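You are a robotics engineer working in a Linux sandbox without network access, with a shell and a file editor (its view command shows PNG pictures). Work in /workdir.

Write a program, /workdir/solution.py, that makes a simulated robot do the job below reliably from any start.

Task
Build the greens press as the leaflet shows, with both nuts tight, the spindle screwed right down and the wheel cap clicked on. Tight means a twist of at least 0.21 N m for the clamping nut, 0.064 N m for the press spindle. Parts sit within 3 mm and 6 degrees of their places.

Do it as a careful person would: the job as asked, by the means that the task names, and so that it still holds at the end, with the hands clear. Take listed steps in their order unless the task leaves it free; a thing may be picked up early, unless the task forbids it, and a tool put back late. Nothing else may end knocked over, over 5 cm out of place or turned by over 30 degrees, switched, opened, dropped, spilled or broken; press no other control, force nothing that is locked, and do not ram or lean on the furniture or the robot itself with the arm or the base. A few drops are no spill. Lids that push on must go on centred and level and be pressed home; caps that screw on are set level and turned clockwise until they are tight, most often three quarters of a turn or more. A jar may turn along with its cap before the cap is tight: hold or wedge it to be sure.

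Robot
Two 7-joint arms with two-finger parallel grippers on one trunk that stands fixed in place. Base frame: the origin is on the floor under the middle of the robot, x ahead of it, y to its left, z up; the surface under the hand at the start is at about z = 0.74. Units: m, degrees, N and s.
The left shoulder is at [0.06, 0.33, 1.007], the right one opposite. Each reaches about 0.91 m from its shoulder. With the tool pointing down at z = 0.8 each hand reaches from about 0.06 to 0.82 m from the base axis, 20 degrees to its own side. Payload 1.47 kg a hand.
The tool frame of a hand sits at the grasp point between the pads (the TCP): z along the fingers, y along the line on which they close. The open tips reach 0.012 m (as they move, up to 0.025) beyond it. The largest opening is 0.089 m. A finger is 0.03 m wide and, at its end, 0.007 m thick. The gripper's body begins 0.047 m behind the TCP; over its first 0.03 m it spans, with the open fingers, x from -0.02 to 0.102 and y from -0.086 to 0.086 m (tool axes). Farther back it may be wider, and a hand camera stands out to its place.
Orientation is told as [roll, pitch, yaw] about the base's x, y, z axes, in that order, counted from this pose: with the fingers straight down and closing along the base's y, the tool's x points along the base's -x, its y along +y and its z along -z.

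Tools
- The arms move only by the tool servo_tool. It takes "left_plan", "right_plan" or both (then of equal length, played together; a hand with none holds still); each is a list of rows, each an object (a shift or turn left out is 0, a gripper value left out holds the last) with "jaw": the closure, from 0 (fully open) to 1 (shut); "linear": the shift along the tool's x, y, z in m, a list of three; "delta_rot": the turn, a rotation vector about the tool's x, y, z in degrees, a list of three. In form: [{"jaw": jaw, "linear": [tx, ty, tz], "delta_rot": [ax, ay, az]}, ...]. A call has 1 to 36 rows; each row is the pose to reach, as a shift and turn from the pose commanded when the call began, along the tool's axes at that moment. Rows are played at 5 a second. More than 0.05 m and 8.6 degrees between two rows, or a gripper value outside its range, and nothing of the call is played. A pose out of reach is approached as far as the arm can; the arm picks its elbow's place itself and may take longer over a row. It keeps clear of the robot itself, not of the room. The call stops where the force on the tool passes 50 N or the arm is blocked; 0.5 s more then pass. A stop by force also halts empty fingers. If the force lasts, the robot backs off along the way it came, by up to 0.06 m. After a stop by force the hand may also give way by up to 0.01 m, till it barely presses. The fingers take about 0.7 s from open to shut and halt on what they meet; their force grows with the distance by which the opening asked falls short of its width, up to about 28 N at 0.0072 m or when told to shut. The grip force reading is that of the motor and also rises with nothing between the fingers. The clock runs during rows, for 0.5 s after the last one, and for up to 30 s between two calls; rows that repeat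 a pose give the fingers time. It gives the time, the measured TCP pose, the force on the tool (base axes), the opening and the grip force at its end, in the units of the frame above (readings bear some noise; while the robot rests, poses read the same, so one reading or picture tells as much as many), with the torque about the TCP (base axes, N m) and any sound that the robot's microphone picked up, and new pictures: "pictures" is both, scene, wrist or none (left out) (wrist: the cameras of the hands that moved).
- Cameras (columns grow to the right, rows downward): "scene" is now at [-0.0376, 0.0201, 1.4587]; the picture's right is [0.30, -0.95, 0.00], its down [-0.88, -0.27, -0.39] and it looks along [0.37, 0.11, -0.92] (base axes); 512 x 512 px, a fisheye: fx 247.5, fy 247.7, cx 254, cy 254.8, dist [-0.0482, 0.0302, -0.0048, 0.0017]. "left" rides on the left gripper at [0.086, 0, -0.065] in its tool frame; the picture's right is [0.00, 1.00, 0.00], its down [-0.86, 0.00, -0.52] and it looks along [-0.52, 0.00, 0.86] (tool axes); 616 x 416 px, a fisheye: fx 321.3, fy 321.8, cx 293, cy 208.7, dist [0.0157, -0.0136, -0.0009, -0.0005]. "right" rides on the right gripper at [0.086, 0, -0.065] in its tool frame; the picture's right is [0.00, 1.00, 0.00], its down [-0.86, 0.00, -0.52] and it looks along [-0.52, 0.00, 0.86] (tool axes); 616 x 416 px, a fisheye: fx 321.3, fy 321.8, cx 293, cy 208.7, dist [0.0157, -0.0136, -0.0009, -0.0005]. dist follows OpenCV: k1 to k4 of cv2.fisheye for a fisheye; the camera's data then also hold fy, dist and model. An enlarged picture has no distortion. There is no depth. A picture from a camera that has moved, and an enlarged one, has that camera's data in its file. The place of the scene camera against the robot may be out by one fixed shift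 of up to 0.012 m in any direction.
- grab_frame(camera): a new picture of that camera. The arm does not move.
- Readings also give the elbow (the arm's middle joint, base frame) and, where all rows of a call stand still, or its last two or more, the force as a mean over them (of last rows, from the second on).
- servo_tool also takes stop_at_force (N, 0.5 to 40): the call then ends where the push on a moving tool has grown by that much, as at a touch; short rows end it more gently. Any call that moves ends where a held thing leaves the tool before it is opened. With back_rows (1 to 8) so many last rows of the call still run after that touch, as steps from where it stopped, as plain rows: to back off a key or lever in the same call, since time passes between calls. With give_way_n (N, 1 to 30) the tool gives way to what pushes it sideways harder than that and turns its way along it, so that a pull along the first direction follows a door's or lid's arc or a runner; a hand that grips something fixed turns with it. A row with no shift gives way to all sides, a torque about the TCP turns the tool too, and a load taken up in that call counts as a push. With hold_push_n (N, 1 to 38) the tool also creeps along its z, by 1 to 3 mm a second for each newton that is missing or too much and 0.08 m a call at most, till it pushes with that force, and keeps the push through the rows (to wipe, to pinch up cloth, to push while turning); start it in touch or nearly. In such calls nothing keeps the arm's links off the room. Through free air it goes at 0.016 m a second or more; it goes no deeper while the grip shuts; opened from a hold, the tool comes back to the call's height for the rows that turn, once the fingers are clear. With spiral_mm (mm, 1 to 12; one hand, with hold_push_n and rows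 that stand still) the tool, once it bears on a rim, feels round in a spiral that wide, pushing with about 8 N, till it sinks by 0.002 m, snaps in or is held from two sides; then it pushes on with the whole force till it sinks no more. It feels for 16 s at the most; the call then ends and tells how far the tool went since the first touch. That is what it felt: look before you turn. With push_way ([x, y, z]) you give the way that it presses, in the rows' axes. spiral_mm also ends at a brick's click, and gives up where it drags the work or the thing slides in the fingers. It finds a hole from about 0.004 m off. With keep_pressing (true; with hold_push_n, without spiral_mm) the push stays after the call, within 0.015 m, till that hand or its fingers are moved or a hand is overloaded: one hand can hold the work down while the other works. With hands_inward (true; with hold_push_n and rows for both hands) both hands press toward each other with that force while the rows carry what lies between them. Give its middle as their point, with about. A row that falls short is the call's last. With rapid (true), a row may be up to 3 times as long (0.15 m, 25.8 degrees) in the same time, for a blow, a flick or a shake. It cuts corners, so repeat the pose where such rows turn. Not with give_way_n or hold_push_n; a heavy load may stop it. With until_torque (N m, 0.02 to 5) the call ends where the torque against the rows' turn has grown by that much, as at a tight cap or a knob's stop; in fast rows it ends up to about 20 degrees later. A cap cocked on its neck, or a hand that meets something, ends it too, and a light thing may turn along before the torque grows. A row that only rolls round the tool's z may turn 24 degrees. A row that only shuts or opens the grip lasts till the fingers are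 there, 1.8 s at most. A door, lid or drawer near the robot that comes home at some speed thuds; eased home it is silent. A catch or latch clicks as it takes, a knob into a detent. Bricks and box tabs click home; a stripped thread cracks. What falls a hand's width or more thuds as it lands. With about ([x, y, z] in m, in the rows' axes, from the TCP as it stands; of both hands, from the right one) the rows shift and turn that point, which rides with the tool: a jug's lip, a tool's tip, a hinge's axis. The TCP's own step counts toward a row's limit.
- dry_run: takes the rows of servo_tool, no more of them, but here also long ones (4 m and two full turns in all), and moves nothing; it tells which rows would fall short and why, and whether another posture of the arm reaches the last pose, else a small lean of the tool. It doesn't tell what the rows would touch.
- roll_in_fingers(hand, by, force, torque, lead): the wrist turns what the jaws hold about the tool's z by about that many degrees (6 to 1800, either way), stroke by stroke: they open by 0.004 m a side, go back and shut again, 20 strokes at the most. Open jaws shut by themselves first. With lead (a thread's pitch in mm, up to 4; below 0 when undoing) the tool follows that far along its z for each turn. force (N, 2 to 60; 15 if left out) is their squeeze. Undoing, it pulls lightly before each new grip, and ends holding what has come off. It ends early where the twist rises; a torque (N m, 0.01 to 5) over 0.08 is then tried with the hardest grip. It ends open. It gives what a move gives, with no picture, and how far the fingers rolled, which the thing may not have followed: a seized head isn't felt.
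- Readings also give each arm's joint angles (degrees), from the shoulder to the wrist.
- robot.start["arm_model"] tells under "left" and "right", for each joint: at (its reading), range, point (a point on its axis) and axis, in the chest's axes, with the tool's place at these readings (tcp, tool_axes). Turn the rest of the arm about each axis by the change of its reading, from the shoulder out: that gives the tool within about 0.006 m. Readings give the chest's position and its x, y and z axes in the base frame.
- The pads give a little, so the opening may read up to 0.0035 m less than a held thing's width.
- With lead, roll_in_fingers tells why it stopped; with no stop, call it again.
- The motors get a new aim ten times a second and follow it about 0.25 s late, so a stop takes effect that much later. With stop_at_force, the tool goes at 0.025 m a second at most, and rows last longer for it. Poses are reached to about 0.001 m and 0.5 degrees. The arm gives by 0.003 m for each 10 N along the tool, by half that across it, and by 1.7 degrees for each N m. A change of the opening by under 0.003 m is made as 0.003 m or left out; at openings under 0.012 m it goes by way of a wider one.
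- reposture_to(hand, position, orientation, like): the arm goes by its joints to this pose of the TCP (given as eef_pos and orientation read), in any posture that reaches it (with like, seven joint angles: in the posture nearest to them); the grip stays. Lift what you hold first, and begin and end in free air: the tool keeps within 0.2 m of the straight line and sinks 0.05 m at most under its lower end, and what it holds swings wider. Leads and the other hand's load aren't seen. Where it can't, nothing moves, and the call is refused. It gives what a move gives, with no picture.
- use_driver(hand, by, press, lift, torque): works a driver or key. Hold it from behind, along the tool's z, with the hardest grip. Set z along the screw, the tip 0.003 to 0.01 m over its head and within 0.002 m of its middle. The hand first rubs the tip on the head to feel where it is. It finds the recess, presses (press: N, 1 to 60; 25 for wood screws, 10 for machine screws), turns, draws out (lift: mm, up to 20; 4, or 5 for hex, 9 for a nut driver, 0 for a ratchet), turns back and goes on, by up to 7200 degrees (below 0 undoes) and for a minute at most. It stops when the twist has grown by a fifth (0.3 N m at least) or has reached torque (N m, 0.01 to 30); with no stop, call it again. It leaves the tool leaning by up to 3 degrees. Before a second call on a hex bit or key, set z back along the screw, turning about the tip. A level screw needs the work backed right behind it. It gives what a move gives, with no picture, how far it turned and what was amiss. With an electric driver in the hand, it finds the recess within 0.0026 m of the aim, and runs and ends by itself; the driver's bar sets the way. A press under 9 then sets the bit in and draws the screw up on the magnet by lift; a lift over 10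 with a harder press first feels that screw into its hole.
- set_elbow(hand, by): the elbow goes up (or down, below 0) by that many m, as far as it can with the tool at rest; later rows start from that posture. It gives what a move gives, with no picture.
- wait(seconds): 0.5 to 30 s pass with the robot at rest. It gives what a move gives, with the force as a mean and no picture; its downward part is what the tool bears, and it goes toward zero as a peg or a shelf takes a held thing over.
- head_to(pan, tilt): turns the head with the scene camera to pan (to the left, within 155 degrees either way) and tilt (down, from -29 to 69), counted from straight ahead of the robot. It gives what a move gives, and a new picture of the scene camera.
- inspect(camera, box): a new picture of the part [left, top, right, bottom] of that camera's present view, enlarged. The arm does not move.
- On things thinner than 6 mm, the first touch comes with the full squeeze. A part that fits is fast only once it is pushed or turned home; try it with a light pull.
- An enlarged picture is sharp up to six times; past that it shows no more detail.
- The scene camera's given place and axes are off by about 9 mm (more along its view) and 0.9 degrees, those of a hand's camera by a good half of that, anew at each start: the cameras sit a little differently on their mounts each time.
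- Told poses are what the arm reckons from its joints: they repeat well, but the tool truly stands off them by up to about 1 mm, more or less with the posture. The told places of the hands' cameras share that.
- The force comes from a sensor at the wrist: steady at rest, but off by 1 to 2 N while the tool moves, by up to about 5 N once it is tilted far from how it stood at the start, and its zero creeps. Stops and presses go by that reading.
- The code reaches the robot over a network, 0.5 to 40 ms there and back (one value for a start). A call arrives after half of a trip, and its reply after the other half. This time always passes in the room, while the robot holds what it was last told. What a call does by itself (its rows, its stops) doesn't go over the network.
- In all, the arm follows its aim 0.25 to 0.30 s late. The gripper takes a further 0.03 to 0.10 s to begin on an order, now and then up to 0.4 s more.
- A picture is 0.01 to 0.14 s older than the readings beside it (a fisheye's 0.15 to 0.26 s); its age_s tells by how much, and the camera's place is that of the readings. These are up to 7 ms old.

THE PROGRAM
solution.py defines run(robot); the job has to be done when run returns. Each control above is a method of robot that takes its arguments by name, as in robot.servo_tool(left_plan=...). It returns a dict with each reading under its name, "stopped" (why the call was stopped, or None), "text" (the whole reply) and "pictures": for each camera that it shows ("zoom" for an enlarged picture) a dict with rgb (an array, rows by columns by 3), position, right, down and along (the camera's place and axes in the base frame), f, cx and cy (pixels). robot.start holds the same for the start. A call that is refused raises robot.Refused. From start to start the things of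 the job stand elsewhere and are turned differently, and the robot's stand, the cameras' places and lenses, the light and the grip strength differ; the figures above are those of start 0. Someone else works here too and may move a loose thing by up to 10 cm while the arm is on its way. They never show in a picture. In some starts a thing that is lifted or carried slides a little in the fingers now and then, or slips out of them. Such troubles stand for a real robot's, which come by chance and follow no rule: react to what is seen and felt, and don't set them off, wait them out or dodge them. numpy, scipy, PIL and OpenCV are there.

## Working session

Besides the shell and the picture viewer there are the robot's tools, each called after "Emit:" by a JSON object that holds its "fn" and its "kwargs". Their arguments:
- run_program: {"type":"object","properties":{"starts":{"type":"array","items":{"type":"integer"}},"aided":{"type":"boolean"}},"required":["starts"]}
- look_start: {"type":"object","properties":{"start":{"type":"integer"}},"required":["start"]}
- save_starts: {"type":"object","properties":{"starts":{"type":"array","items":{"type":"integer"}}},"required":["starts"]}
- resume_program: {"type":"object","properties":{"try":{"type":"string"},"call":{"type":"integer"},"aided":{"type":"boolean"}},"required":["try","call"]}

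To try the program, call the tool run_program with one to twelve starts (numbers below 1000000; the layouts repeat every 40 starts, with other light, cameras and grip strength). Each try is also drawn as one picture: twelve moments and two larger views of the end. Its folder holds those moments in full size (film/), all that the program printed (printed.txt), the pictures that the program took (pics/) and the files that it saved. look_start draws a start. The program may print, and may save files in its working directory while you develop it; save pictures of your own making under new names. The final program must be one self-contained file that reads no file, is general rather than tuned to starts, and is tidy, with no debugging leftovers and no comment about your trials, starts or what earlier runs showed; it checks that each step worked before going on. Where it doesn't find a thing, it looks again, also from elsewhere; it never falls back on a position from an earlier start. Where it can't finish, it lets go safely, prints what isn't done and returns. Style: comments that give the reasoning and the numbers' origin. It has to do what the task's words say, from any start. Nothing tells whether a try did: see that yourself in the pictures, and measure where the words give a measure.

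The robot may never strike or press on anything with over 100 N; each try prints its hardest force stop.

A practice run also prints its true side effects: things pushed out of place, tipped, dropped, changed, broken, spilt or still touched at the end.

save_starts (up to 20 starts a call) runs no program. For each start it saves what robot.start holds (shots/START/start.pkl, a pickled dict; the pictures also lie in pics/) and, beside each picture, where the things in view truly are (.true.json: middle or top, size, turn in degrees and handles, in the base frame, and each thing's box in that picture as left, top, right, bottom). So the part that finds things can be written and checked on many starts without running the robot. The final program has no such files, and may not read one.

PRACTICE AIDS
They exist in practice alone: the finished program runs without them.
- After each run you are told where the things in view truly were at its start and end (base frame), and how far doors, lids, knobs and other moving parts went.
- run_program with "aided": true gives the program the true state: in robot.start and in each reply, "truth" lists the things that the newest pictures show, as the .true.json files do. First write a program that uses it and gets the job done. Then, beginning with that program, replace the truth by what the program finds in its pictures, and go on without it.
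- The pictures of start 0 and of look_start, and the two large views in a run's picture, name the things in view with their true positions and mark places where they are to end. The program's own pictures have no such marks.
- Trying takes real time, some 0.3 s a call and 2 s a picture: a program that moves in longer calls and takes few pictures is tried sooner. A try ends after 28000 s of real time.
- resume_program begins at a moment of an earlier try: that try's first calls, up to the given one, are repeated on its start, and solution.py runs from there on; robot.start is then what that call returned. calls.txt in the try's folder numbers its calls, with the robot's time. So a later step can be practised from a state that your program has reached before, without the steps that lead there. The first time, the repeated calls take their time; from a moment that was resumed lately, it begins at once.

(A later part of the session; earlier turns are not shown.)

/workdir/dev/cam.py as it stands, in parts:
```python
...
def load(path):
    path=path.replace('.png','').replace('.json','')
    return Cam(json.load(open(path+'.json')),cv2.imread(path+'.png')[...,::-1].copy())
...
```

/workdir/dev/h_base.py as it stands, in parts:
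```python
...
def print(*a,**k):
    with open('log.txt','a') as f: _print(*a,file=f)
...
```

Emit:
{"fn": "run_program", "kwargs": {"starts": [352,353,354,355,356,357]}}

```text
start 352: the program ran to its end; ended at 5424 s after 1799 calls; force stops 0; side effects: none; picture: runs/052_start352/film.png
truly, at the start (base frame, m): press stand middle [0.498, 0.232, 0.83], turned -92.0 degrees; drip dish middle [0.587, 0.477, 0.754], turned -83.0 degrees; cross trivet middle [0.363, 0.693, 0.746], turned -169.0 degrees; strainer cup middle [0.358, 0.508, 0.77], turned 92.0 degrees; press plate middle [0.542, 0.009, 0.777], turned -85.0 degrees; long sleeve middle [0.545, 0.66, 0.803], turned -127.0 degrees; cross beam middle [0.294, 0.257, 0.746], turned -85.0 degrees; short spacer middle [0.295, -0.004, 0.748], turned -36.0 degrees; thick washer middle [0.361, -0.106, 0.744], turned -104.0 degrees; long sleeve middle [0.511, 0.615, 0.803], turned -127.0 degrees; cross beam middle [0.371, 0.254, 0.746], turned -90.0 degrees; short spacer middle [0.5, -0.216, 0.748], turned 21.0 degrees; thick washer middle [0.272, -0.131, 0.744], turned -35.0 degrees; square bush middle [0.693, -0.1, 0.753], turned -2.0 degrees; hand wheel middle [0.392, 0.005, 0.749], turned -98.0 degrees; clamping nut middle [0.496, -0.095, 0.748], turned -16.0 degrees
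truly, at the end (base frame, m): press stand middle [0.498, 0.232, 0.83], turned -92.0 degrees; drip dish middle [0.498, 0.231, 0.764], turned -176.0 degrees; cross trivet middle [0.5, 0.231, 0.76], turned 133.0 degrees; strainer cup middle [0.498, 0.232, 0.796], turned -40.0 degrees; press plate middle [0.498, 0.234, 0.807], turned -44.0 degrees; long sleeve middle [0.506, 0.209, 0.786], turned 111.0 degrees; cross beam middle [0.294, 0.257, 0.746], turned -85.0 degrees; thick washer middle [0.361, -0.106, 0.744], turned -104.0 degrees; long sleeve middle [0.502, 0.336, 0.805], turned -175.0 degrees; cross beam middle [0.371, 0.254, 0.746], turned -90.0 degrees; short spacer middle [0.5, -0.216, 0.748], turned 21.0 degrees; thick washer middle [0.272, -0.131, 0.744], turned -35.0 degrees; square bush middle [0.693, -0.1, 0.753], turned -2.0 degrees; hand wheel middle [0.392, 0.005, 0.749], turned -98.0 degrees; clamping nut middle [0.496, -0.095, 0.748], turned -16.0 degrees; clamping nut middle [0.385, -0.204, 0.748], turned -83.0 degrees
Mishap: the press plate sticks 22 mm above its seat.
Mishap: the left hand didn't arrive: None.
Mishap: the drip dish has been shifted.
Mishap: the fingers didn't get hold of the drip dish.
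Mishap: the cross trivet is gone from its place.
Mishap: the cross trivet has been shifted.
Mishap: the cross trivet has been shifted.
Mishap: the long sleeve left the fingers.
Mishap: no hand can take the long sleeve to its place.
Mishap: no hand can take the long sleeve to its place.
Mishap: no hand can take the long sleeve to its place.
Mishap: no hand can take the long sleeve to its place.
Mishap: no hand can take the long sleeve to its place.
Mishap: no hand can take the long sleeve to its place.
Mishap: no hand can take the long sleeve to its place.
Mishap: no hand can take the long sleeve to its place.
Mishap: the long sleeve is nowhere to be seen.
Not done: long sleeve, cross beam, short spacer, short spacer, square bush, cross beam, thick washer, thick washer, clamping nut, clamping nut, press spindle, hand wheel, wheel cap.

start 353: the program ran to its end; ended at 1583 s after 678 calls; force stops 0; side effects: none; picture: runs/052_start353/film.png
truly, at the start (base frame, m): press stand middle [0.575, 0.148, 0.83], turned -95.0 degrees; drip dish middle [0.557, 0.406, 0.754], turned -88.0 degrees; cross trivet middle [0.477, 0.604, 0.746], turned 116.0 degrees; strainer cup middle [0.382, 0.403, 0.77], turned -82.0 degrees; press plate middle [0.611, -0.11, 0.777], turned -4.0 degrees; long sleeve middle [0.647, 0.586, 0.803], turned -107.0 degrees; cross beam middle [0.333, 0.166, 0.746], turned -83.0 degrees; short spacer middle [0.332, -0.049, 0.748], turned -93.0 degrees; thick washer middle [0.402, -0.255, 0.744], turned 22.0 degrees; long sleeve middle [0.631, 0.533, 0.803], turned -107.0 degrees; cross beam middle [0.431, 0.144, 0.746], turned -93.0 degrees; short spacer middle [0.362, -0.119, 0.748], turned -41.0 degrees; thick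 washer middle [0.337, -0.249, 0.744], turned -25.0 degrees; square bush middle [0.601, -0.228, 0.753], turned -66.0 degrees; hand wheel middle [0.449, -0.062, 0.749], turned -91.0 degrees; clamping nut middle [0.477, -0.199, 0.748], turned 171.0 degrees
truly, at the end (base frame, m): press stand middle [0.575, 0.148, 0.83], turned -95.0 degrees; drip dish middle [0.576, 0.148, 0.764], turned -154.0 degrees; strainer cup middle [0.575, 0.148, 0.796], turned -162.0 degrees; press plate middle [0.574, 0.148, 0.807], turned 21.0 degrees; long sleeve middle [0.566, 0.043, 0.805], turned -161.0 degrees; cross beam middle [0.575, 0.148, 0.894], turned -95.0 degrees; long sleeve middle [0.584, 0.253, 0.805], turned -97.0 degrees; cross beam middle [0.575, 0.148, 0.866], turned -95.0 degrees; short spacer middle [0.566, 0.043, 0.88], turned -61.0 degrees; thick washer middle [0.566, 0.043, 0.904], turned 0.0 degrees; square bush middle [0.575, 0.148, 0.875], turned -7.0 degrees; hand wheel middle [0.576, 0.148, 0.927], turned 2.0 degrees; clamping nut middle [0.584, 0.252, 0.917], turned 142.0 degrees; clamping nut middle [0.566, 0.043, 0.917], turned 109.0 degrees; press spindle middle [0.575, 0.148, 0.898], turned 2.0 degrees; wheel cap middle [0.576, 0.148, 0.944], turned 148.0 degrees
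Mishap: the long sleeve didn't come along: stopped in row 5 (left hand): the held thing left the tool; the commanded pose is now the measured one.
The press is built.

start 354: the program ran to its end; ended at 1574 s after 692 calls; force stops 0; side effects: none; picture: runs/052_start354/film.png
truly, at the start (base frame, m): press stand middle [0.569, 0.252, 0.83], turned -90.0 degrees; drip dish middle [0.577, 0.48, 0.754], turned -90.0 degrees; cross trivet middle [0.51, 0.719, 0.746], turned 171.0 degrees; strainer cup middle [0.396, 0.514, 0.77], turned -80.0 degrees; press plate middle [0.633, 0.014, 0.777], turned -109.0 degrees; long sleeve middle [0.705, 0.66, 0.803], turned -61.0 degrees; cross beam middle [0.344, 0.21, 0.746], turned -94.0 degrees; short spacer middle [0.35, -0.098, 0.748], turned -112.0 degrees; thick washer middle [0.413, -0.07, 0.744], turned -162.0 degrees; long sleeve middle [0.732, 0.611, 0.803], turned -61.0 degrees; cross beam middle [0.409, 0.239, 0.746], turned -90.0 degrees; short spacer middle [0.329, -0.184, 0.748], turned -162.0 degrees; thick washer middle [0.65, -0.098, 0.744], turned -87.0 degrees; square bush middle [0.483, -0.164, 0.753], turned -48.0 degrees; hand wheel middle [0.454, 0.024, 0.749], turned -84.0 degrees; clamping nut middle [0.56, -0.135, 0.748], turned 110.0 degrees
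truly, at the end (base frame, m): press stand middle [0.569, 0.252, 0.83], turned -90.0 degrees; drip dish middle [0.569, 0.252, 0.764], turned 179.0 degrees; strainer cup middle [0.569, 0.252, 0.796], turned 175.0 degrees; press plate middle [0.57, 0.253, 0.807], turned -94.0 degrees; long sleeve middle [0.569, 0.147, 0.805], turned -76.0 degrees; cross beam middle [0.569, 0.252, 0.894], turned -90.0 degrees; thick washer middle [0.57, 0.358, 0.905], turned -156.0 degrees; long sleeve middle [0.569, 0.357, 0.805], turned -91.0 degrees; cross beam middle [0.57, 0.253, 0.866], turned -90.0 degrees; short spacer middle [0.57, 0.147, 0.88], turned -127.0 degrees; thick washer middle [0.57, 0.147, 0.904], turned -72.0 degrees; square bush middle [0.57, 0.253, 0.875], turned -1.0 degrees; hand wheel middle [0.57, 0.253, 0.927], turned -15.0 degrees; clamping nut middle [0.569, 0.357, 0.917], turned -41.0 degrees; clamping nut middle [0.569, 0.147, 0.917], turned -15.0 degrees; press spindle middle [0.57, 0.253, 0.898], turned -106.0 degrees
Mishap: the fingers didn't get hold of the thick washer.
The press is built.

start 355: the program ran to its end; ended at 1452 s after 623 calls; force stops 0; side effects: none; picture: runs/052_start355/film.png
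truly, at the start (base frame, m): press stand middle [0.663, 0.258, 0.83], turned -89.0 degrees; drip dish middle [0.68, 0.48, 0.754], turned -90.0 degrees; cross trivet middle [0.601, 0.731, 0.746], turned -9.0 degrees; strainer cup middle [0.497, 0.512, 0.77], turned -97.0 degrees; press plate middle [0.703, 0.035, 0.777], turned -87.0 degrees; long sleeve middle [0.767, 0.655, 0.803], turned -52.0 degrees; cross beam middle [0.436, 0.244, 0.746], turned -82.0 degrees; short spacer middle [0.794, -0.193, 0.748], turned -58.0 degrees; thick washer middle [0.515, -0.088, 0.744], turned -33.0 degrees; long sleeve middle [0.801, 0.61, 0.803], turned -52.0 degrees; cross beam middle [0.52, 0.247, 0.746], turned -86.0 degrees; short spacer middle [0.462, 0.048, 0.748], turned 172.0 degrees; thick washer middle [0.497, -0.201, 0.744], turned -98.0 degrees; square bush middle [0.549, -0.181, 0.753], turned -89.0 degrees; hand wheel middle [0.561, 0.048, 0.749], turned -93.0 degrees; clamping nut middle [0.601, -0.118, 0.748], turned 138.0 degrees
truly, at the end (base frame, m): press stand middle [0.663, 0.258, 0.83], turned -89.0 degrees; drip dish middle [0.663, 0.259, 0.764], turned -165.0 degrees; strainer cup middle [0.663, 0.258, 0.796], turned 174.0 degrees; press plate middle [0.664, 0.258, 0.807], turned -71.0 degrees; long sleeve middle [0.665, 0.154, 0.805], turned -81.0 degrees; cross beam middle [0.664, 0.258, 0.894], turned -89.0 degrees; short spacer middle [0.665, 0.154, 0.88], turned -10.0 degrees; long sleeve middle [0.662, 0.364, 0.805], turned -82.0 degrees; cross beam middle [0.664, 0.258, 0.866], turned -89.0 degrees; thick washer middle [0.665, 0.153, 0.904], turned -68.0 degrees; square bush middle [0.664, 0.258, 0.875], turned 1.0 degrees; hand wheel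 middle [0.665, 0.259, 0.927], turned -55.0 degrees; clamping nut middle [0.662, 0.363, 0.917], turned -156.0 degrees; clamping nut middle [0.665, 0.153, 0.917], turned 150.0 degrees; press spindle middle [0.664, 0.258, 0.898], turned -55.0 degrees; wheel cap middle [0.665, 0.258, 0.944], turned -84.0 degrees
The press is built.

start 356: the program ran to its end; ended at 2167 s after 939 calls; force stops 0; side effects: none; picture: runs/052_start356/film.png
truly, at the start (base frame, m): press stand middle [0.499, 0.192, 0.83], turned -91.0 degrees; drip dish middle [0.5, 0.432, 0.754], turned -82.0 degrees; cross trivet middle [0.372, 0.644, 0.746], turned 28.0 degrees; strainer cup middle [0.328, 0.434, 0.77], turned -89.0 degrees; press plate middle [0.539, -0.039, 0.777], turned -6.0 degrees; long sleeve middle [0.613, 0.619, 0.803], turned -74.0 degrees; cross beam middle [0.277, 0.216, 0.746], turned -93.0 degrees; short spacer middle [0.389, -0.228, 0.748], turned 28.0 degrees; thick washer middle [0.368, -0.128, 0.744], turned 5.0 degrees; long sleeve middle [0.629, 0.565, 0.803], turned -74.0 degrees; cross beam middle [0.361, 0.177, 0.746], turned -95.0 degrees; short spacer middle [0.26, -0.15, 0.748], turned -101.0 degrees; thick washer middle [0.744, -0.065, 0.744], turned -88.0 degrees; square bush middle [0.309, -0.2, 0.753], turned -164.0 degrees; hand wheel middle [0.369, -0.025, 0.749], turned -171.0 degrees; clamping nut middle [0.506, -0.163, 0.748], turned -92.0 degrees
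truly, at the end (base frame, m): press stand middle [0.499, 0.192, 0.83], turned -91.0 degrees; drip dish middle [0.5, 0.192, 0.764], turned -145.0 degrees; cross trivet middle [0.5, 0.192, 0.76], turned -46.0 degrees; strainer cup middle [0.499, 0.193, 0.796], turned 177.0 degrees; press plate middle [0.498, 0.192, 0.807], turned 23.0 degrees; long sleeve middle [0.498, 0.087, 0.805], turned -163.0 degrees; cross beam middle [0.5, 0.192, 0.894], turned -91.0 degrees; short spacer middle [0.498, 0.087, 0.88], turned 55.0 degrees; thick washer middle [0.498, 0.087, 0.904], turned 37.0 degrees; long sleeve middle [0.502, 0.297, 0.805], turned -143.0 degrees; cross beam middle [0.5, 0.192, 0.866], turned 89.0 degrees; square bush middle [0.5, 0.192, 0.875], turned -91.0 degrees; hand wheel middle [0.501, 0.193, 0.927], turned -115.0 degrees; clamping nut middle [0.502, 0.297, 0.917], turned -93.0 degrees; clamping nut middle [0.497, 0.087, 0.917], turned -11.0 degrees; press spindle middle [0.501, 0.192, 0.898], turned 64.0 degrees
Mishap: the strainer cup sticks 19 mm above its seat.
Mishap: the drip dish has been shifted.
Mishap: the long sleeve has slipped out.
Mishap: the long sleeve has slipped out.
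The press is built.

start 357: the program ran to its end; ended at 1575 s after 699 calls; force stops 0; side effects: none; picture: runs/052_start357/film.png
truly, at the start (base frame, m): press stand middle [0.674, 0.245, 0.83], turned -95.0 degrees; drip dish middle [0.667, 0.477, 0.754], turned -91.0 degrees; cross trivet middle [0.529, 0.704, 0.746], turned 160.0 degrees; strainer cup middle [0.493, 0.489, 0.77], turned -87.0 degrees; press plate middle [0.7, 0.014, 0.777], turned -72.0 degrees; long sleeve middle [0.766, 0.657, 0.803], turned -107.0 degrees; cross beam middle [0.43, 0.256, 0.746], turned -93.0 degrees; short spacer middle [0.472, -0.055, 0.748], turned 118.0 degrees; thick washer middle [0.495, -0.2, 0.744], turned 142.0 degrees; long sleeve middle [0.75, 0.604, 0.803], turned -107.0 degrees; cross beam middle [0.502, 0.247, 0.746], turned -92.0 degrees; short spacer middle [0.463, 0.085, 0.748], turned 30.0 degrees; thick washer middle [0.519, -0.081, 0.744], turned 180.0 degrees; square bush middle [0.72, -0.107, 0.753], turned -178.0 degrees; hand wheel middle [0.555, 0.006, 0.749], turned -91.0 degrees; clamping nut middle [0.644, -0.14, 0.748], turned -91.0 degrees
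truly, at the end (base frame, m): press stand middle [0.674, 0.245, 0.83], turned -95.0 degrees; drip dish middle [0.675, 0.246, 0.764], turned 162.0 degrees; strainer cup middle [0.675, 0.246, 0.796], turned 162.0 degrees; press plate middle [0.674, 0.245, 0.807], turned -45.0 degrees; long sleeve middle [0.665, 0.141, 0.805], turned -142.0 degrees; cross beam middle [0.674, 0.245, 0.894], turned -95.0 degrees; short spacer middle [0.665, 0.141, 0.88], turned 141.0 degrees; thick washer middle [0.665, 0.14, 0.904], turned 174.0 degrees; long sleeve middle [0.684, 0.35, 0.805], turned -111.0 degrees; cross beam middle [0.675, 0.245, 0.866], turned -95.0 degrees; square bush middle [0.675, 0.245, 0.875], turned 83.0 degrees; hand wheel middle [0.676, 0.245, 0.927], turned -109.0 degrees; clamping nut middle [0.665, 0.141, 0.917], turned -74.0 degrees; clamping nut middle [0.684, 0.35, 0.917], turned -23.0 degrees; press spindle middle [0.675, 0.245, 0.898], turned 161.0 degrees; wheel cap middle [0.675, 0.245, 0.944], turned -56.0 degrees
Mishap: the cross trivet has slipped out.
The press is built.
```

```bash
cd /workdir; ls runs/052_start352 | head; ls runs/052_start352/pics | wc -l; wc -l runs/052_start352/calls.txt; head -c 1500 runs/052_start352/calls.txt
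```

```text
calls.txt
film
film.png
pics
printed.txt
solution.py
932
1799 runs/052_start352/calls.txt
1 2.0 s servo_tool
2 4.1 s servo_tool
3 8.0 s servo_tool
4 10.9 s servo_tool
5 12.2 s set_elbow
6 13.2 s wait
7 13.2 s grab_frame
8 16.2 s servo_tool
9 17.2 s wait
10 17.2 s grab_frame
11 22.3 s servo_tool
12 23.3 s wait
13 23.3 s inspect
14 27.2 s servo_tool
15 28.2 s wait
16 28.2 s inspect
17 32.2 s servo_tool
18 33.2 s wait
19 33.2 s inspect
20 39.9 s servo_tool
21 41.4 s servo_tool
22 43.7 s servo_tool
23 44.7 s wait
24 44.8 s grab_frame
25 47.6 s servo_tool
26 48.6 s wait
27 48.7 s grab_frame
28 52.0 s servo_tool
29 53.0 s wait
30 53.0 s grab_frame
31 55.6 s servo_tool
32 56.6 s wait
33 56.6 s grab_frame
34 64.5 s servo_tool
35 65.2 s servo_tool
36 66.1 s set_elbow
37 67.2 s wait
38 67.2 s inspect
39 71.1 s servo_tool
40 72.1 s wait
41 72.1 s inspect
42 76.1 s servo_tool
43 77.1 s wait
44 77.1 s inspect
45 112.2 s servo_tool
46 113.1 s servo_tool
47 114.4 s set_elbow
48 117.8 s reposture_to
49 121.7 s servo_tool
50 122.8 s wait
51 122.8 s grab_frame
52 125.7 s servo_tool
53 126.7 s wait
54 126.7 s grab_frame
55 130.7 s servo_tool
56 131.7 s set_elbow
57 134.6 s servo_tool
58 135.6 s wait
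59 135.6 s grab_frame
60 138.4 s servo_tool
61 139.4 s wait
62 139.4 s grab_frame
63 142.9 s servo_tool
64 143.8 s servo_tool
65 144.8 s wait
66 144.8 s grab_frame
67 147.4 s servo_tool
68 148.4 s wait
69 148.4 s grab_frame
70 167.3 s servo_tool
71 168.3 s wait
72 168.3 s inspect
73 172.3 s servo_tool
74 173.3 s wait
75 173.3 s inspect
76 174.6 s servo_tool
77 175.6 s wait
78 175.6 s ins
```

View /workdir/runs/052_start352/film.png

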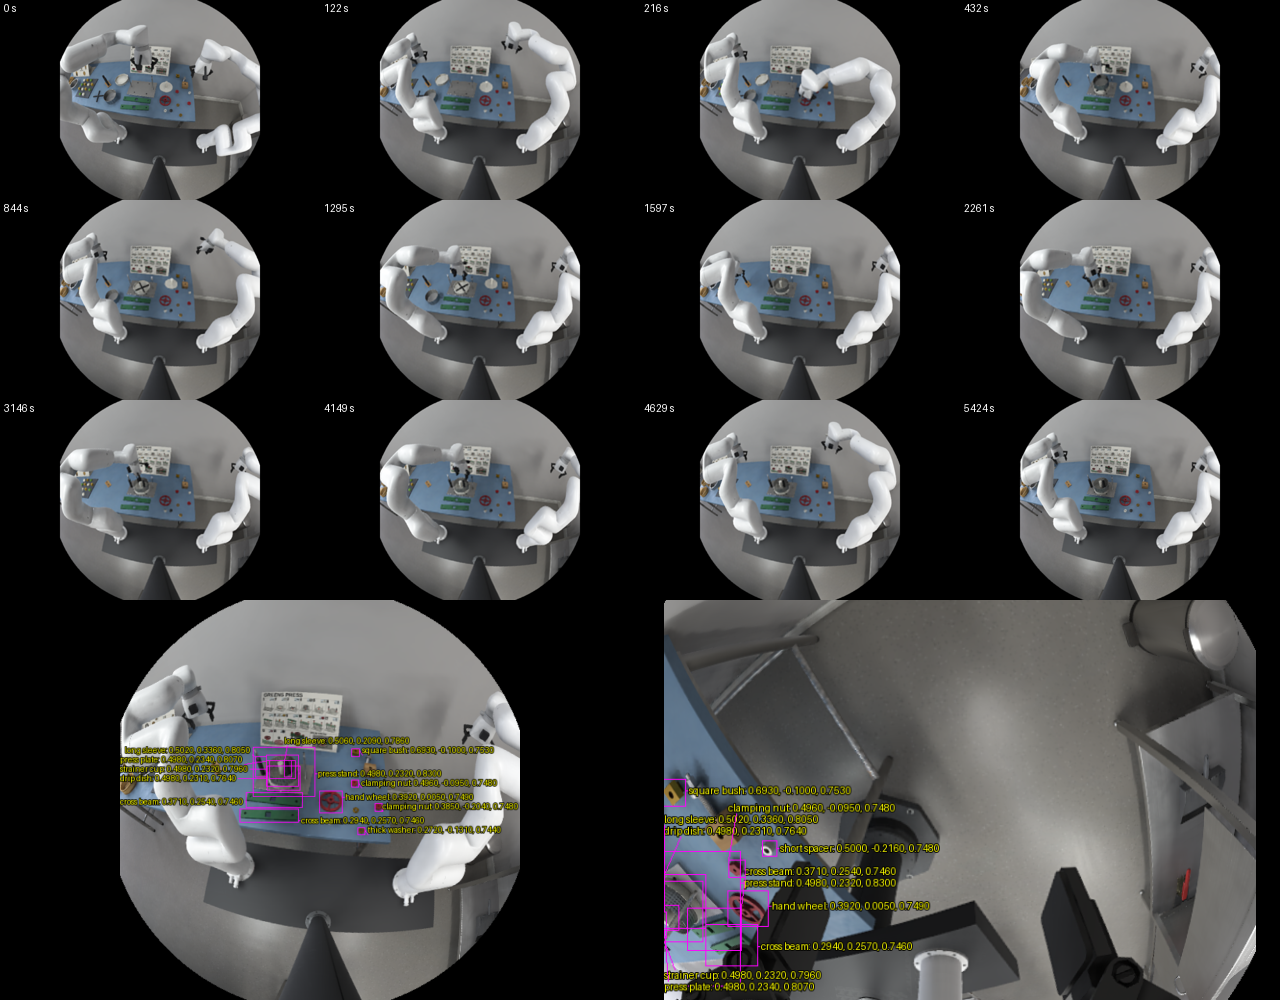

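```bash
cd /workdir; cmp solution.py dev/final_b.py && echo same
```

```text
same
```

Emit:
{"fn": "run_program", "kwargs": {"starts": [358,359,338,339]}}

```text
start 358: the program ran to its end; ended at 1759 s after 803 calls; force stops 0; side effects: none; picture: runs/053_start358/film.png
truly, at the start (base frame, m): press stand middle [0.552, 0.245, 0.83], turned -85.0 degrees; drip dish middle [0.603, 0.524, 0.754], turned -82.0 degrees; cross trivet middle [0.516, 0.667, 0.746], turned -46.0 degrees; strainer cup middle [0.375, 0.508, 0.77], turned -95.0 degrees; press plate middle [0.585, 0.015, 0.777], turned -90.0 degrees; long sleeve middle [0.76, 0.586, 0.803], turned -82.0 degrees; cross beam middle [0.362, 0.225, 0.746], turned -91.0 degrees; short spacer middle [0.786, -0.016, 0.748], turned 109.0 degrees; thick washer middle [0.317, -0.004, 0.744], turned -9.0 degrees; long sleeve middle [0.768, 0.53, 0.803], turned -82.0 degrees; cross beam middle [0.42, 0.24, 0.746], turned -90.0 degrees; short spacer middle [0.685, 0.011, 0.748], turned -104.0 degrees; thick washer middle [0.355, -0.096, 0.744], turned 25.0 degrees; square bush middle [0.427, -0.112, 0.753], turned -17.0 degrees; hand wheel middle [0.453, 0.017, 0.749], turned 0.0 degrees; clamping nut middle [0.511, -0.11, 0.748], turned 58.0 degrees
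truly, at the end (base frame, m): press stand middle [0.552, 0.245, 0.83], turned -85.0 degrees; drip dish middle [0.552, 0.246, 0.764], turned -166.0 degrees; strainer cup middle [0.552, 0.247, 0.796], turned 166.0 degrees; press plate middle [0.551, 0.245, 0.807], turned -70.0 degrees; long sleeve middle [0.561, 0.141, 0.805], turned -139.0 degrees; cross beam middle [0.551, 0.245, 0.894], turned -85.0 degrees; short spacer middle [0.561, 0.141, 0.88], turned 174.0 degrees; long sleeve middle [0.543, 0.35, 0.805], turned -76.0 degrees; cross beam middle [0.552, 0.245, 0.866], turned -85.0 degrees; thick washer middle [0.562, 0.141, 0.904], turned 60.0 degrees; square bush middle [0.553, 0.245, 0.875], turned 5.0 degrees; hand wheel middle [0.553, 0.244, 0.927], turned 12.0 degrees; clamping nut middle [0.543, 0.35, 0.917], turned 29.0 degrees; clamping nut middle [0.561, 0.141, 0.917], turned -57.0 degrees; press spindle middle [0.553, 0.245, 0.898], turned 12.0 degrees; wheel cap middle [0.573, 0.263, 0.932], turned 10.0 degrees
Mishap: the drip dish has slipped out.
Mishap: the wheel cap didn't click.
Mishap: the wheel cap didn't click.
Mishap: the wheel cap didn't click.
Mishap: the wheel cap didn't click.
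Mishap: the wheel cap didn't click.
Mishap: the wheel cap didn't click.
Mishap: the wheel cap didn't click.
Mishap: the wheel cap didn't click.
Mishap: the wheel cap didn't click.
Mishap: the wheel cap didn't click.
Not done: wheel cap.

start 359: the program ran to its end; ended at 1560 s after 671 calls; force stops 0; side effects: none; picture: runs/053_start359/film.png
truly, at the start (base frame, m): press stand middle [0.648, 0.19, 0.83], turned -87.0 degrees; drip dish middle [0.68, 0.419, 0.754], turned -94.0 degrees; cross trivet middle [0.571, 0.671, 0.746], turned 169.0 degrees; strainer cup middle [0.486, 0.475, 0.77], turned -64.0 degrees; press plate middle [0.701, -0.03, 0.777], turned -89.0 degrees; long sleeve middle [0.75, 0.631, 0.803], turned -123.0 degrees; cross beam middle [0.435, 0.178, 0.746], turned -90.0 degrees; short spacer middle [0.615, -0.252, 0.748], turned -166.0 degrees; thick washer middle [0.438, -0.142, 0.744], turned 154.0 degrees; long sleeve middle [0.72, 0.584, 0.803], turned -123.0 degrees; cross beam middle [0.499, 0.233, 0.746], turned -91.0 degrees; short spacer middle [0.455, -0.061, 0.748], turned 98.0 degrees; thick washer middle [0.504, -0.263, 0.744], turned 31.0 degrees; square bush middle [0.842, -0.07, 0.753], turned -62.0 degrees; hand wheel middle [0.545, -0.03, 0.749], turned -78.0 degrees; clamping nut middle [0.498, -0.132, 0.748], turned 74.0 degrees
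truly, at the end (base frame, m): press stand middle [0.648, 0.19, 0.83], turned -87.0 degrees; drip dish middle [0.649, 0.189, 0.764], turned -166.0 degrees; strainer cup middle [0.649, 0.189, 0.796], turned -149.0 degrees; press plate middle [0.648, 0.189, 0.807], turned -72.0 degrees; long sleeve middle [0.653, 0.085, 0.805], turned -151.0 degrees; cross beam middle [0.648, 0.19, 0.894], turned -87.0 degrees; short spacer middle [0.653, 0.085, 0.88], turned -136.0 degrees; long sleeve middle [0.644, 0.295, 0.805], turned -137.0 degrees; cross beam middle [0.649, 0.19, 0.866], turned -87.0 degrees; thick washer middle [0.653, 0.085, 0.904], turned 63.0 degrees; square bush middle [0.649, 0.19, 0.875], turned 92.0 degrees; hand wheel middle [0.649, 0.189, 0.927], turned 23.0 degrees; clamping nut middle [0.653, 0.085, 0.917], turned 107.0 degrees; clamping nut middle [0.644, 0.294, 0.917], turned -131.0 degrees; press spindle middle [0.649, 0.19, 0.898], turned -157.0 degrees; wheel cap middle [0.649, 0.19, 0.944], turned -85.0 degrees
The press is built.

start 338: the program ran to its end; ended at 2098 s after 870 calls; force stops 0; side effects: none; picture: runs/053_start338/film.png
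truly, at the start (base frame, m): press stand middle [0.535, 0.085, 0.83], turned -90.0 degrees; drip dish middle [0.529, 0.379, 0.754], turned -92.0 degrees; cross trivet middle [0.432, 0.574, 0.746], turned 112.0 degrees; strainer cup middle [0.352, 0.384, 0.77], turned -175.0 degrees; press plate middle [0.648, -0.195, 0.777], turned -3.0 degrees; long sleeve middle [0.673, 0.49, 0.803], turned -67.0 degrees; cross beam middle [0.294, 0.121, 0.746], turned -83.0 degrees; short spacer middle [0.341, -0.143, 0.748], turned -133.0 degrees; thick washer middle [0.273, -0.078, 0.744], turned 96.0 degrees; long sleeve middle [0.695, 0.439, 0.803], turned -67.0 degrees; cross beam middle [0.38, 0.086, 0.746], turned -89.0 degrees; short spacer middle [0.312, -0.253, 0.748], turned 86.0 degrees; thick washer middle [0.328, -0.352, 0.744], turned -123.0 degrees; square bush middle [0.528, -0.111, 0.753], turned 33.0 degrees; hand wheel middle [0.431, -0.146, 0.749], turned -98.0 degrees; clamping nut middle [0.529, -0.221, 0.748], turned -60.0 degrees
truly, at the end (base frame, m): press stand middle [0.535, 0.085, 0.83], turned -90.0 degrees; drip dish middle [0.535, 0.086, 0.764], turned -167.0 degrees; strainer cup middle [0.535, 0.085, 0.796], turned 156.0 degrees; press plate middle [0.535, 0.085, 0.807], turned 11.0 degrees; long sleeve middle [0.535, -0.02, 0.805], turned -142.0 degrees; cross beam middle [0.535, 0.085, 0.894], turned -90.0 degrees; thick washer middle [0.535, 0.19, 0.904], turned 142.0 degrees; long sleeve middle [0.535, 0.191, 0.805], turned -52.0 degrees; cross beam middle [0.535, 0.086, 0.866], turned -90.0 degrees; short spacer middle [0.535, -0.02, 0.88], turned 117.0 degrees; thick washer middle [0.535, -0.02, 0.904], turned -79.0 degrees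; square bush middle [0.536, 0.086, 0.875], turned 0.0 degrees; hand wheel middle [0.537, 0.085, 0.927], turned -85.0 degrees; clamping nut middle [0.535, 0.19, 0.917], turned -88.0 degrees; clamping nut middle [0.535, -0.02, 0.917], turned -18.0 degrees; press spindle middle [0.536, 0.086, 0.898], turned -84.0 degrees
Mishap: the press plate is gone from its place.
Mishap: the square bush didn't come along: stopped in row 5 (left hand): the held thing left the tool; the commanded pose is now the measured one.
Mishap: the cross beam didn't come along: stopped in row 3 (left hand): the held thing left the tool; the commanded pose is now the measured one.
Mishap: the cross beam has slipped out.
The press is built.

start 339: the program ran to its end; ended at 1841 s after 788 calls; force stops 0; side effects: none; picture: runs/053_start339/film.png
truly, at the start (base frame, m): press stand middle [0.535, 0.095, 0.83], turned -95.0 degrees; drip dish middle [0.518, 0.333, 0.754], turned -98.0 degrees; cross trivet middle [0.393, 0.545, 0.746], turned -148.0 degrees; strainer cup middle [0.299, 0.337, 0.77], turned 22.0 degrees; press plate middle [0.527, -0.181, 0.777], turned -8.0 degrees; long sleeve middle [0.564, 0.53, 0.803], turned -54.0 degrees; cross beam middle [0.274, 0.093, 0.746], turned -92.0 degrees; short spacer middle [0.765, -0.094, 0.748], turned 21.0 degrees; thick washer middle [0.314, -0.238, 0.744], turned 15.0 degrees; long sleeve middle [0.597, 0.485, 0.803], turned -54.0 degrees; cross beam middle [0.386, 0.078, 0.746], turned -89.0 degrees; short spacer middle [0.259, -0.075, 0.748], turned -161.0 degrees; thick washer middle [0.517, -0.39, 0.744], turned -79.0 degrees; square bush middle [0.392, -0.353, 0.753], turned -59.0 degrees;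 hand wheel middle [0.343, -0.149, 0.749], turned -90.0 degrees; clamping nut middle [0.387, -0.234, 0.748], turned 6.0 degrees
truly, at the end (base frame, m): press stand middle [0.534, 0.095, 0.83], turned -95.0 degrees; drip dish middle [0.535, 0.095, 0.764], turned -175.0 degrees; strainer cup middle [0.535, 0.095, 0.796], turned 34.0 degrees; press plate middle [0.534, 0.095, 0.807], turned 17.0 degrees; long sleeve middle [0.527, -0.009, 0.805], turned -74.0 degrees; cross beam middle [0.534, 0.095, 0.894], turned -95.0 degrees; long sleeve middle [0.543, 0.2, 0.805], turned -89.0 degrees; cross beam middle [0.535, 0.096, 0.866], turned -94.0 degrees; short spacer middle [0.526, -0.009, 0.88], turned -137.0 degrees; thick washer middle [0.526, -0.009, 0.904], turned -12.0 degrees; square bush middle [0.535, 0.096, 0.875], turned -4.0 degrees; hand wheel middle [0.536, 0.096, 0.927], turned -30.0 degrees; clamping nut middle [0.543, 0.2, 0.917], turned 16.0 degrees; clamping nut middle [0.526, -0.009, 0.917], turned 99.0 degrees; press spindle middle [0.536, 0.096, 0.898], turned -121.0 degrees; wheel cap middle [0.536, 0.096, 0.944], turned 72.0 degrees
Mishap: the cross trivet has slipped out.
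Mishap: the fingers didn't get hold of the wheel cap.
The press is built.
```

```bash
cd /workdir; cat dev/pv.py; ls runs/053_start358/pics | tail -24; tail -130 runs/053_start358/calls.txt | awk '{printf "%s:%s:%s ", $1,$2,substr($4,1,5)}'; echo; tail -3 runs/053_start358/calls.txt
```

```text
import sys,glob,cv2,numpy as np,os
run,lo,hi=sys.argv[1],int(sys.argv[2]),int(sys.argv[3]); H=380; ims=[]
for f in sorted(glob.glob(f'/workdir/runs/{run}/pics/*.png')):
    if lo<=int(os.path.basename(f)[:3])<=hi:
        i=cv2.imread(f); i=cv2.resize(i,None,fx=H/max(i.shape[:2]),fy=H/max(i.shape[:2]),interpolation=cv2.INTER_AREA); i=np.pad(i,((0,H-i.shape[0]),(0,H-i.shape[1]),(0,0)))
        cv2.putText(i,os.path.basename(f)[:-4],(4,18),0,.6,(0,255,255),2); ims.append(i)
ims=ims[:16]
while len(ims)%4: ims.append(ims[0]*0)
cv2.imwrite('/tmp/v.png',np.vstack([np.hstack(ims[i:i+4]) for i in range(0,len(ims),4)]))
668_zoom.json
668_zoom.png
671_zoom.json
671_zoom.png
690_zoom.json
690_zoom.png
693_zoom.json
693_zoom.png
696_zoom.json
696_zoom.png
701_zoom.json
701_zoom.png
705_zoom.json
705_zoom.png
712_zoom.json
712_zoom.png
715_zoom.json
715_zoom.png
720_zoom.json
720_zoom.png
725_zoom.json
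725_zoom.png
736_zoom.json
736_zoom.png
674:1600.3:servo 675:1601.6:servo 676:1609.3:servo 677:1610.2:servo 678:1611.4:servo 679:1612.6:servo 680:1613.6:wait 681:1613.6:inspe 682:1615.0:servo 683:1615.7:servo 684:1617.8:servo 685:1619.4:servo 686:1620.9:servo 687:1621.9:servo 688:1623.2:servo 689:1624.2:servo 690:1624.9:servo 691:1625.9:servo 692:1626.8:servo 693:1627.8:servo 694:1628.8:servo 695:1629.5:servo 696:1631.6:servo 697:1633.2:servo 698:1634.7:servo 699:1635.7:servo 700:1636.9:servo 701:1638.0:servo 702:1638.8:servo 703:1639.8:servo 704:1640.7:servo 705:1641.7:servo 706:1642.7:servo 707:1643.5:servo 708:1646.0:servo 709:1647.6:servo 710:1649.2:servo 711:1650.1:servo 712:1651.1:servo 713:1652.0:servo 714:1652.8:servo 715:1653.8:servo 716:1654.8:servo 717:1655.7:servo 718:1656.7:servo 719:1657.5:servo 720:1660.0:servo 721:1661.6:servo 722:1663.2:servo 723:1664.1:servo 724:1665.1:servo 725:1666.1:servo 726:1666.8:servo 727:1667.8:servo 728:1668.8:servo 729:1669.7:servo 730:1670.7:servo 731:1671.5:servo 732:1674.0:servo 733:1675.6:servo 734:1677.2:servo 735:1678.1:servo 736:1679.1:servo 737:1680.1:servo 738:1680.8:servo 739:1681.8:servo 740:1682.8:servo 741:1683.7:servo 742:1684.7:servo 743:1685.5:servo 744:1688.0:servo 745:1689.6:servo 746:1691.2:servo 747:1692.2:servo 748:1693.1:servo 749:1694.1:servo 750:1694.8:servo 751:1695.8:servo 752:1696.8:servo 753:1697.8:servo 754:1698.7:servo 755:1699.5:servo 756:1702.1:servo 757:1703.6:servo 758:1705.2:servo 759:1706.2:servo 760:1707.1:servo 761:1708.1:servo 762:1708.9:servo 763:1709.8:servo 764:1710.8:servo 765:1711.8:servo 766:1713.3:servo 767:1714.1:servo 768:1716.6:servo 769:1718.3:servo 770:1719.9:servo 771:1720.8:servo 772:1721.8:servo 773:1722.8:servo 774:1723.5:servo 775:1724.5:servo 776:1725.5:servo 777:1726.5:servo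 778:1727.4:servo 779:1728.2:servo 780:1730.8:servo 781:1732.3:servo 782:1733.9:servo 783:1734.8:servo 784:1735.8:servo 785:1736.8:servo 786:1737.5:servo 787:1738.5:servo 788:1739.5:servo 789:1740.5:servo 790:1741.4:servo 791:1742.2:servo 792:1744.8:servo 793:1746.3:servo 794:1747.9:servo 795:1748.9:servo 796:1749.8:servo 797:1750.8:servo 798:1751.6:servo 799:1752.5:servo 800:1753.5:servo 801:1754.5:servo 802:1757.7:servo 803:1758.6:servo 
801 1754.5 s servo_tool
802 1757.7 s servo_tool
803 1758.6 s servo_tool
```

```bash
cd /workdir; python3 dev/pv.py 053_start358 690 740
```

```text
(no output)
```

View /tmp/v.png

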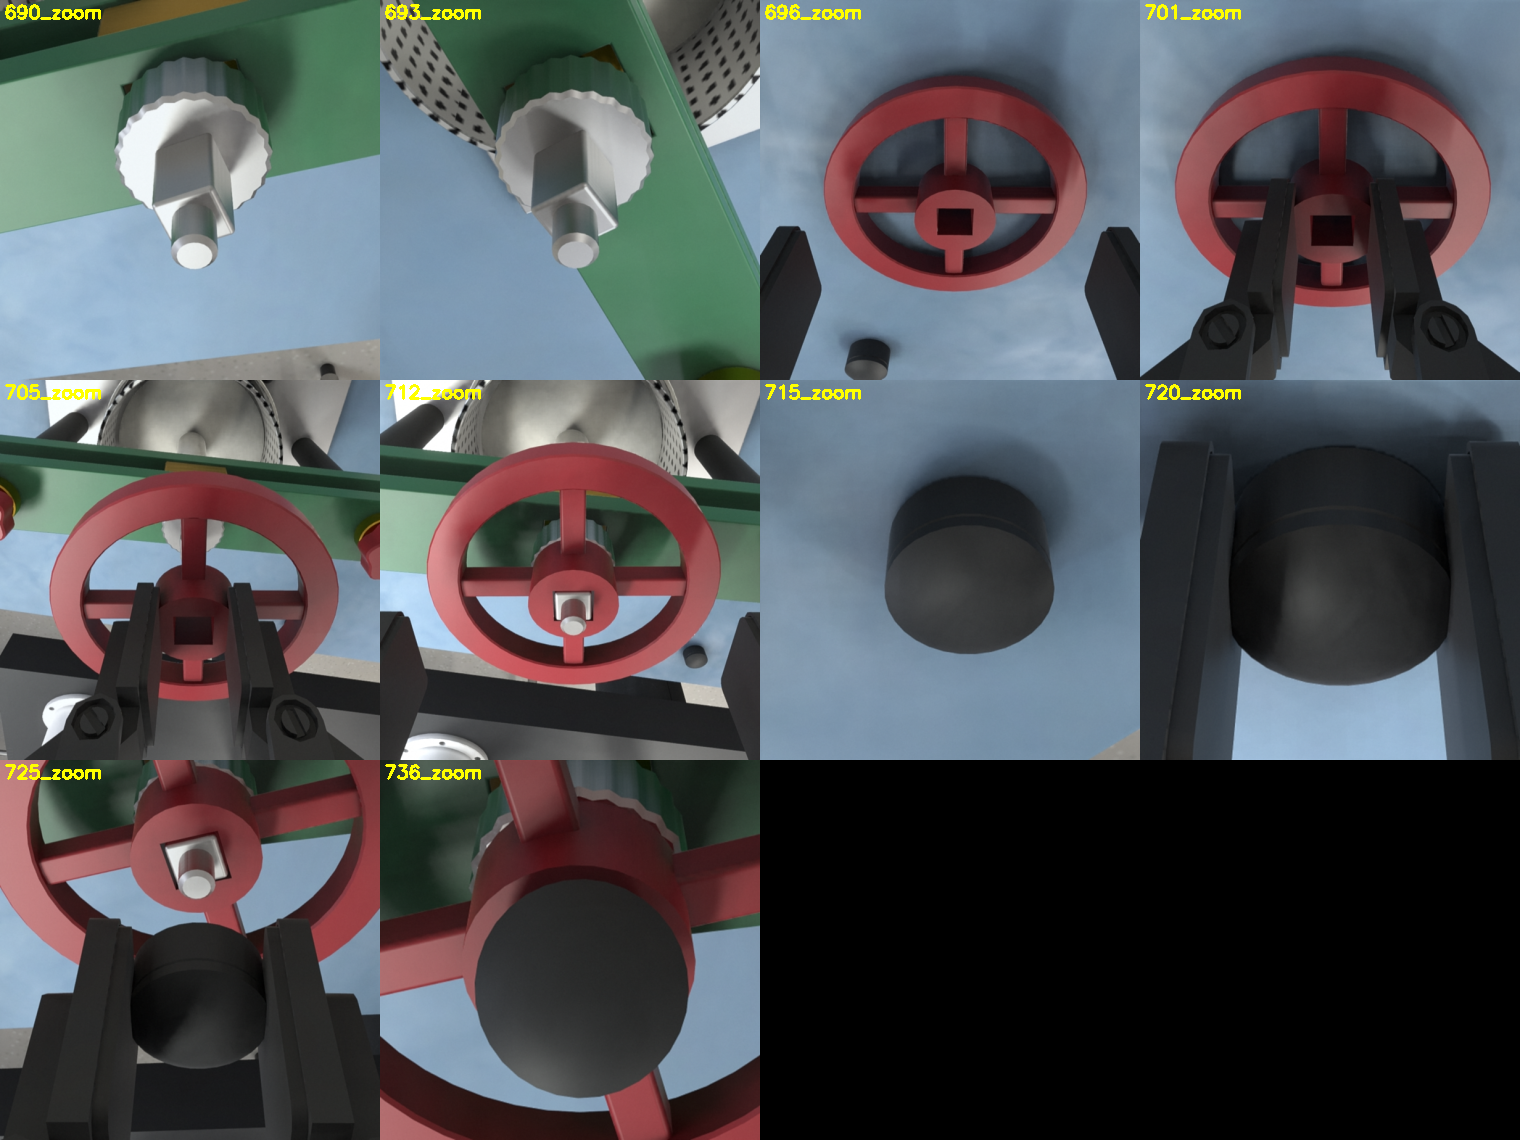

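```bash
cd /workdir; sed -n 655,690p runs/053_start358/calls.txt | awk '{printf "%s:%s:%s ", $1,$2,substr($4,1,5)}'; echo; python3 - <<'EOF'
import json
for n in (720,725,736):
    d=json.load(open(f'/workdir/runs/053_start358/pics/{n}_zoom.json')); print(n,d)
EOF
grep -h -A14 "pick wheel cap" runs/04[4-7]*/log.txt | grep "#" | cut -c1-330 | head -50
```

```text
655:1576.0:servo 656:1577.2:servo 657:1578.2:wait 658:1578.2:inspe 659:1582.0:servo 660:1583.0:wait 661:1583.0:inspe 662:1584.2:servo 663:1586.0:servo 664:1587.2:servo 665:1588.2:wait 666:1588.2:inspe 667:1589.4:servo 668:1593.4:servo 669:1594.4:servo 670:1595.4:wait 671:1595.4:inspe 672:1596.6:servo 673:1599.3:servo 674:1600.3:servo 675:1601.6:servo 676:1609.3:servo 677:1610.2:servo 678:1611.4:servo 679:1612.6:servo 680:1613.6:wait 681:1613.6:inspe 682:1615.0:servo 683:1615.7:servo 684:1617.8:servo 685:1619.4:servo 686:1620.9:servo 687:1621.9:servo 688:1623.2:servo 689:1624.2:servo 690:1624.9:servo 
720 {'position': [0.395, 0.0035, 0.8319], 'right': [-0.7102, -0.704, -0.0028], 'down': [-0.6007, 0.604, 0.5237], 'along': [-0.367, 0.3736, -0.8519], 'f': 1767.7, 'cx': 304.7, 'cy': -166.8, 'age_s': 0.243}
725 {'position': [0.6385, 0.2395, 1.0618], 'right': [-0.0614, -0.9981, -0.0001], 'down': [-0.8521, 0.0523, 0.5207], 'along': [-0.5197, 0.032, -0.8537], 'f': 1084.0, 'cx': 309.7, 'cy': 93.8, 'age_s': 0.219}
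736 {'position': [0.6347, 0.2387, 1.0596], 'right': [-0.0673, -0.9977, -0.0127], 'down': [-0.9129, 0.0564, 0.4043], 'along': [-0.4026, 0.0388, -0.9146], 'f': 1838.4, 'cx': 298.8, 'cy': -19.0, 'age_s': 0.225}
   #690 servo l {'stop_at_force': 5} z224.8 F [0.0, 0.1, 0.9] w 0.024 stopped in row 13 (left hand): FORCE;  
   #698 servo l {'stop_at_force': 5} z237.1 F [-0.1, 0.0, 1.3] w 0.0 stopped in row 10 (left hand): FORCE;  
   #699 servo l {'hold_push_n': 38} z235.8 F [-14.4, 3.5, 36.0] w 0.0 heard: snap 
   #700 servo l {'hold_push_n': 38} z235.8 F [-14.6, 3.6, 38.5] w 0.0  
   #702 servo l {'stop_at_force': 5} z236.0 F [-0.3, -0.5, 1.5] w 0.0 stopped in row 4 (left hand): FORCE;  
   #1125 servo l {'stop_at_force': 5} z29.8 F [1.0, 0.7, -1.4] w 0.0239 stopped in row 14 (left hand): FORCE;  
   #1147 servo r {'stop_at_force': 5} z29.8 F [0.0, 0.6, 0.3] w 0.0235 stopped in row 12 (right hand): FORCE;  
   #1171 servo l {'stop_at_force': 5} z30.3 F [1.4, 0.3, -1.7] w 0.0229 stopped in row 13 (left hand): FORCE;  
   #1193 servo r {'stop_at_force': 5} z30.3 F [-0.1, 0.7, 0.3] w 0.0235 stopped in row 13 (right hand): FORCE;  
   #1217 servo l {'stop_at_force': 5} z224.6 F [1.7, 1.0, -1.0] w 0.0239 stopped in row 13 (left hand): FORCE;  
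   #1225 servo l {'stop_at_force': 5} z235.7 F [1.7, 1.0, -0.8] w 0.0 stopped in row 10 (left hand): FORCE;  
   #1226 servo l {'hold_push_n': 38} z234.3 F [-13.2, 4.0, 34.7] w 0.0 heard: snap 
   #1227 servo l {'hold_push_n': 38} z234.2 F [-14.0, 4.1, 38.4] w 0.0  
   #1229 servo l {'stop_at_force': 5} z234.6 F [1.8, 1.1, 0.4] w 0.0 stopped in row 4 (left hand): FORCE;  
   #653 servo l {'stop_at_force': 5} z224.2 F [-0.5, 0.5, 0.6] w 0.024 stopped in row 13 (left hand): FORCE;  
   #661 servo l {'stop_at_force': 5} z236.3 F [0.1, 0.5, 0.5] w 0.0 stopped in row 10 (left hand): FORCE;  
   #662 servo l {'hold_push_n': 38} z234.9 F [-14.0, 3.5, 35.5] w 0.0 heard: snap 
   #663 servo l {'hold_push_n': 38} z234.8 F [-15.1, 3.7, 38.3] w 0.0  
   #665 servo l {'stop_at_force': 5} z235.2 F [0.2, 0.5, 2.2] w 0.0 stopped in row 4 (left hand): FORCE;  
   #667 servo l {'stop_at_force': 5} z224.2 F [-0.4, 0.1, 0.8] w 0.0237 stopped in row 13 (left hand): FORCE;  
   #675 servo l {'stop_at_force': 5} z236.9 F [-0.2, -0.1, 0.4] w 0.0 stopped in row 11 (left hand): FORCE;  
   #676 servo l {'hold_push_n': 38} z235.6 F [-13.9, 3.3, 33.8] w 0.0 heard: snap 
   #677 servo l {'hold_push_n': 38} z235.6 F [-14.5, 3.5, 38.2] w 0.0  
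   #679 servo l {'stop_at_force': 5} z235.9 F [-0.1, -0.1, 1.4] w 0.0 stopped in row 4 (left hand): FORCE;  
   #635 servo l {'stop_at_force': 5} z234.0 F [-0.4, 0.6, 0.0] w 0.0236 stopped in row 11 (left hand): FORCE;  
   #645 servo l {'stop_at_force': 5} z236.3 F [-0.3, 0.5, 0.4] w 0.0 stopped in row 10 (left hand): FORCE;  
   #646 servo l {'hold_push_n': 38} z235.0 F [-12.1, 6.0, 32.4] w 0.0 heard: snap 
   #647 servo l {'hold_push_n': 38} z235.1 F [-15.5, 7.2, 39.0] w 0.0  
   #649 servo l {'stop_at_force': 5} z235.4 F [-0.5, 0.3, 1.1] w 0.0 stopped in row 4 (left hand): FORCE;  
   #637 servo l {'stop_at_force': 5} z224.1 F [-0.5, 0.0, 1.8] w 0.0237 stopped in row 12 (left hand): FORCE;  
   #645 servo l {'stop_at_force': 5} z236.9 F [-0.7, 0.3, 2.3] w 0.0 stopped in row 10 (left hand): FORCE;  
   #646 servo l {'hold_push_n': 38} z235.4 F [-17.1, 4.0, 38.2] w 0.0 heard: snap 
   #647 servo l {'hold_push_n': 38} z235.4 F [-16.7, 3.8, 38.2] w 0.0  
   #649 servo l {'stop_at_force': 5} z235.8 F [-0.9, 0.2, 2.5] w 0.0 stopped in row 5 (left hand): FORCE;  
   #683 servo l {'stop_at_force': 5} z236.5 F [0.1, 0.4, 1.8] w 0.0 stopped in row 10 (left hand): FORCE;  
   #684 servo l {'hold_push_n': 38} z235.1 F [-16.5, 4.5, 35.9] w 0.0 heard: snap 
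   #685 servo l {'hold_push_n': 38} z235.1 F [-17.2, 4.4, 37.5] w 0.0  
   #687 servo l {'stop_at_force': 5} z235.6 F [-0.5, -0.1, 1.9] w 0.0 stopped in row 4 (left hand): FORCE;  
   #628 servo l {'stop_at_force': 5} z225.0 F [0.2, 0.5, 1.4] w 0.0237 stopped in row 12 (left hand): FORCE;  
   #636 servo l {'stop_at_force': 5} z237.0 F [-0.2, 0.7, 1.3] w 0.0 stopped in row 11 (left hand): FORCE;  
   #637 servo l {'hold_push_n': 38} z235.5 F [-14.6, 8.2, 36.0] w 0.0 heard: snap 
   #638 servo l {'hold_push_n': 38} z235.5 F [-16.0, 8.8, 39.0] w 0.0  
   #640 servo l {'stop_at_force': 5} z235.9 F [-0.6, 0.8, 1.7] w 0.0 stopped in row 4 (left hand): FORCE;  
   #684 servo l {'stop_at_force': 5} z236.3 F [-0.5, 0.2, 0.1] w 0.0 stopped in row 10 (left hand): FORCE;  
   #685 servo l {'hold_push_n': 38} z234.9 F [-13.1, 4.0, 32.3] w 0.0 heard: snap 
   #686 servo l {'hold_push_n': 38} z235.0 F [-12.5, 4.1, 37.3] w 0.0  
   #688 servo l {'stop_at_force': 5} z235.1 F [0.3, -0.1, 1.6] w 0.0 stopped in row 4 (left hand): FORCE;  
```

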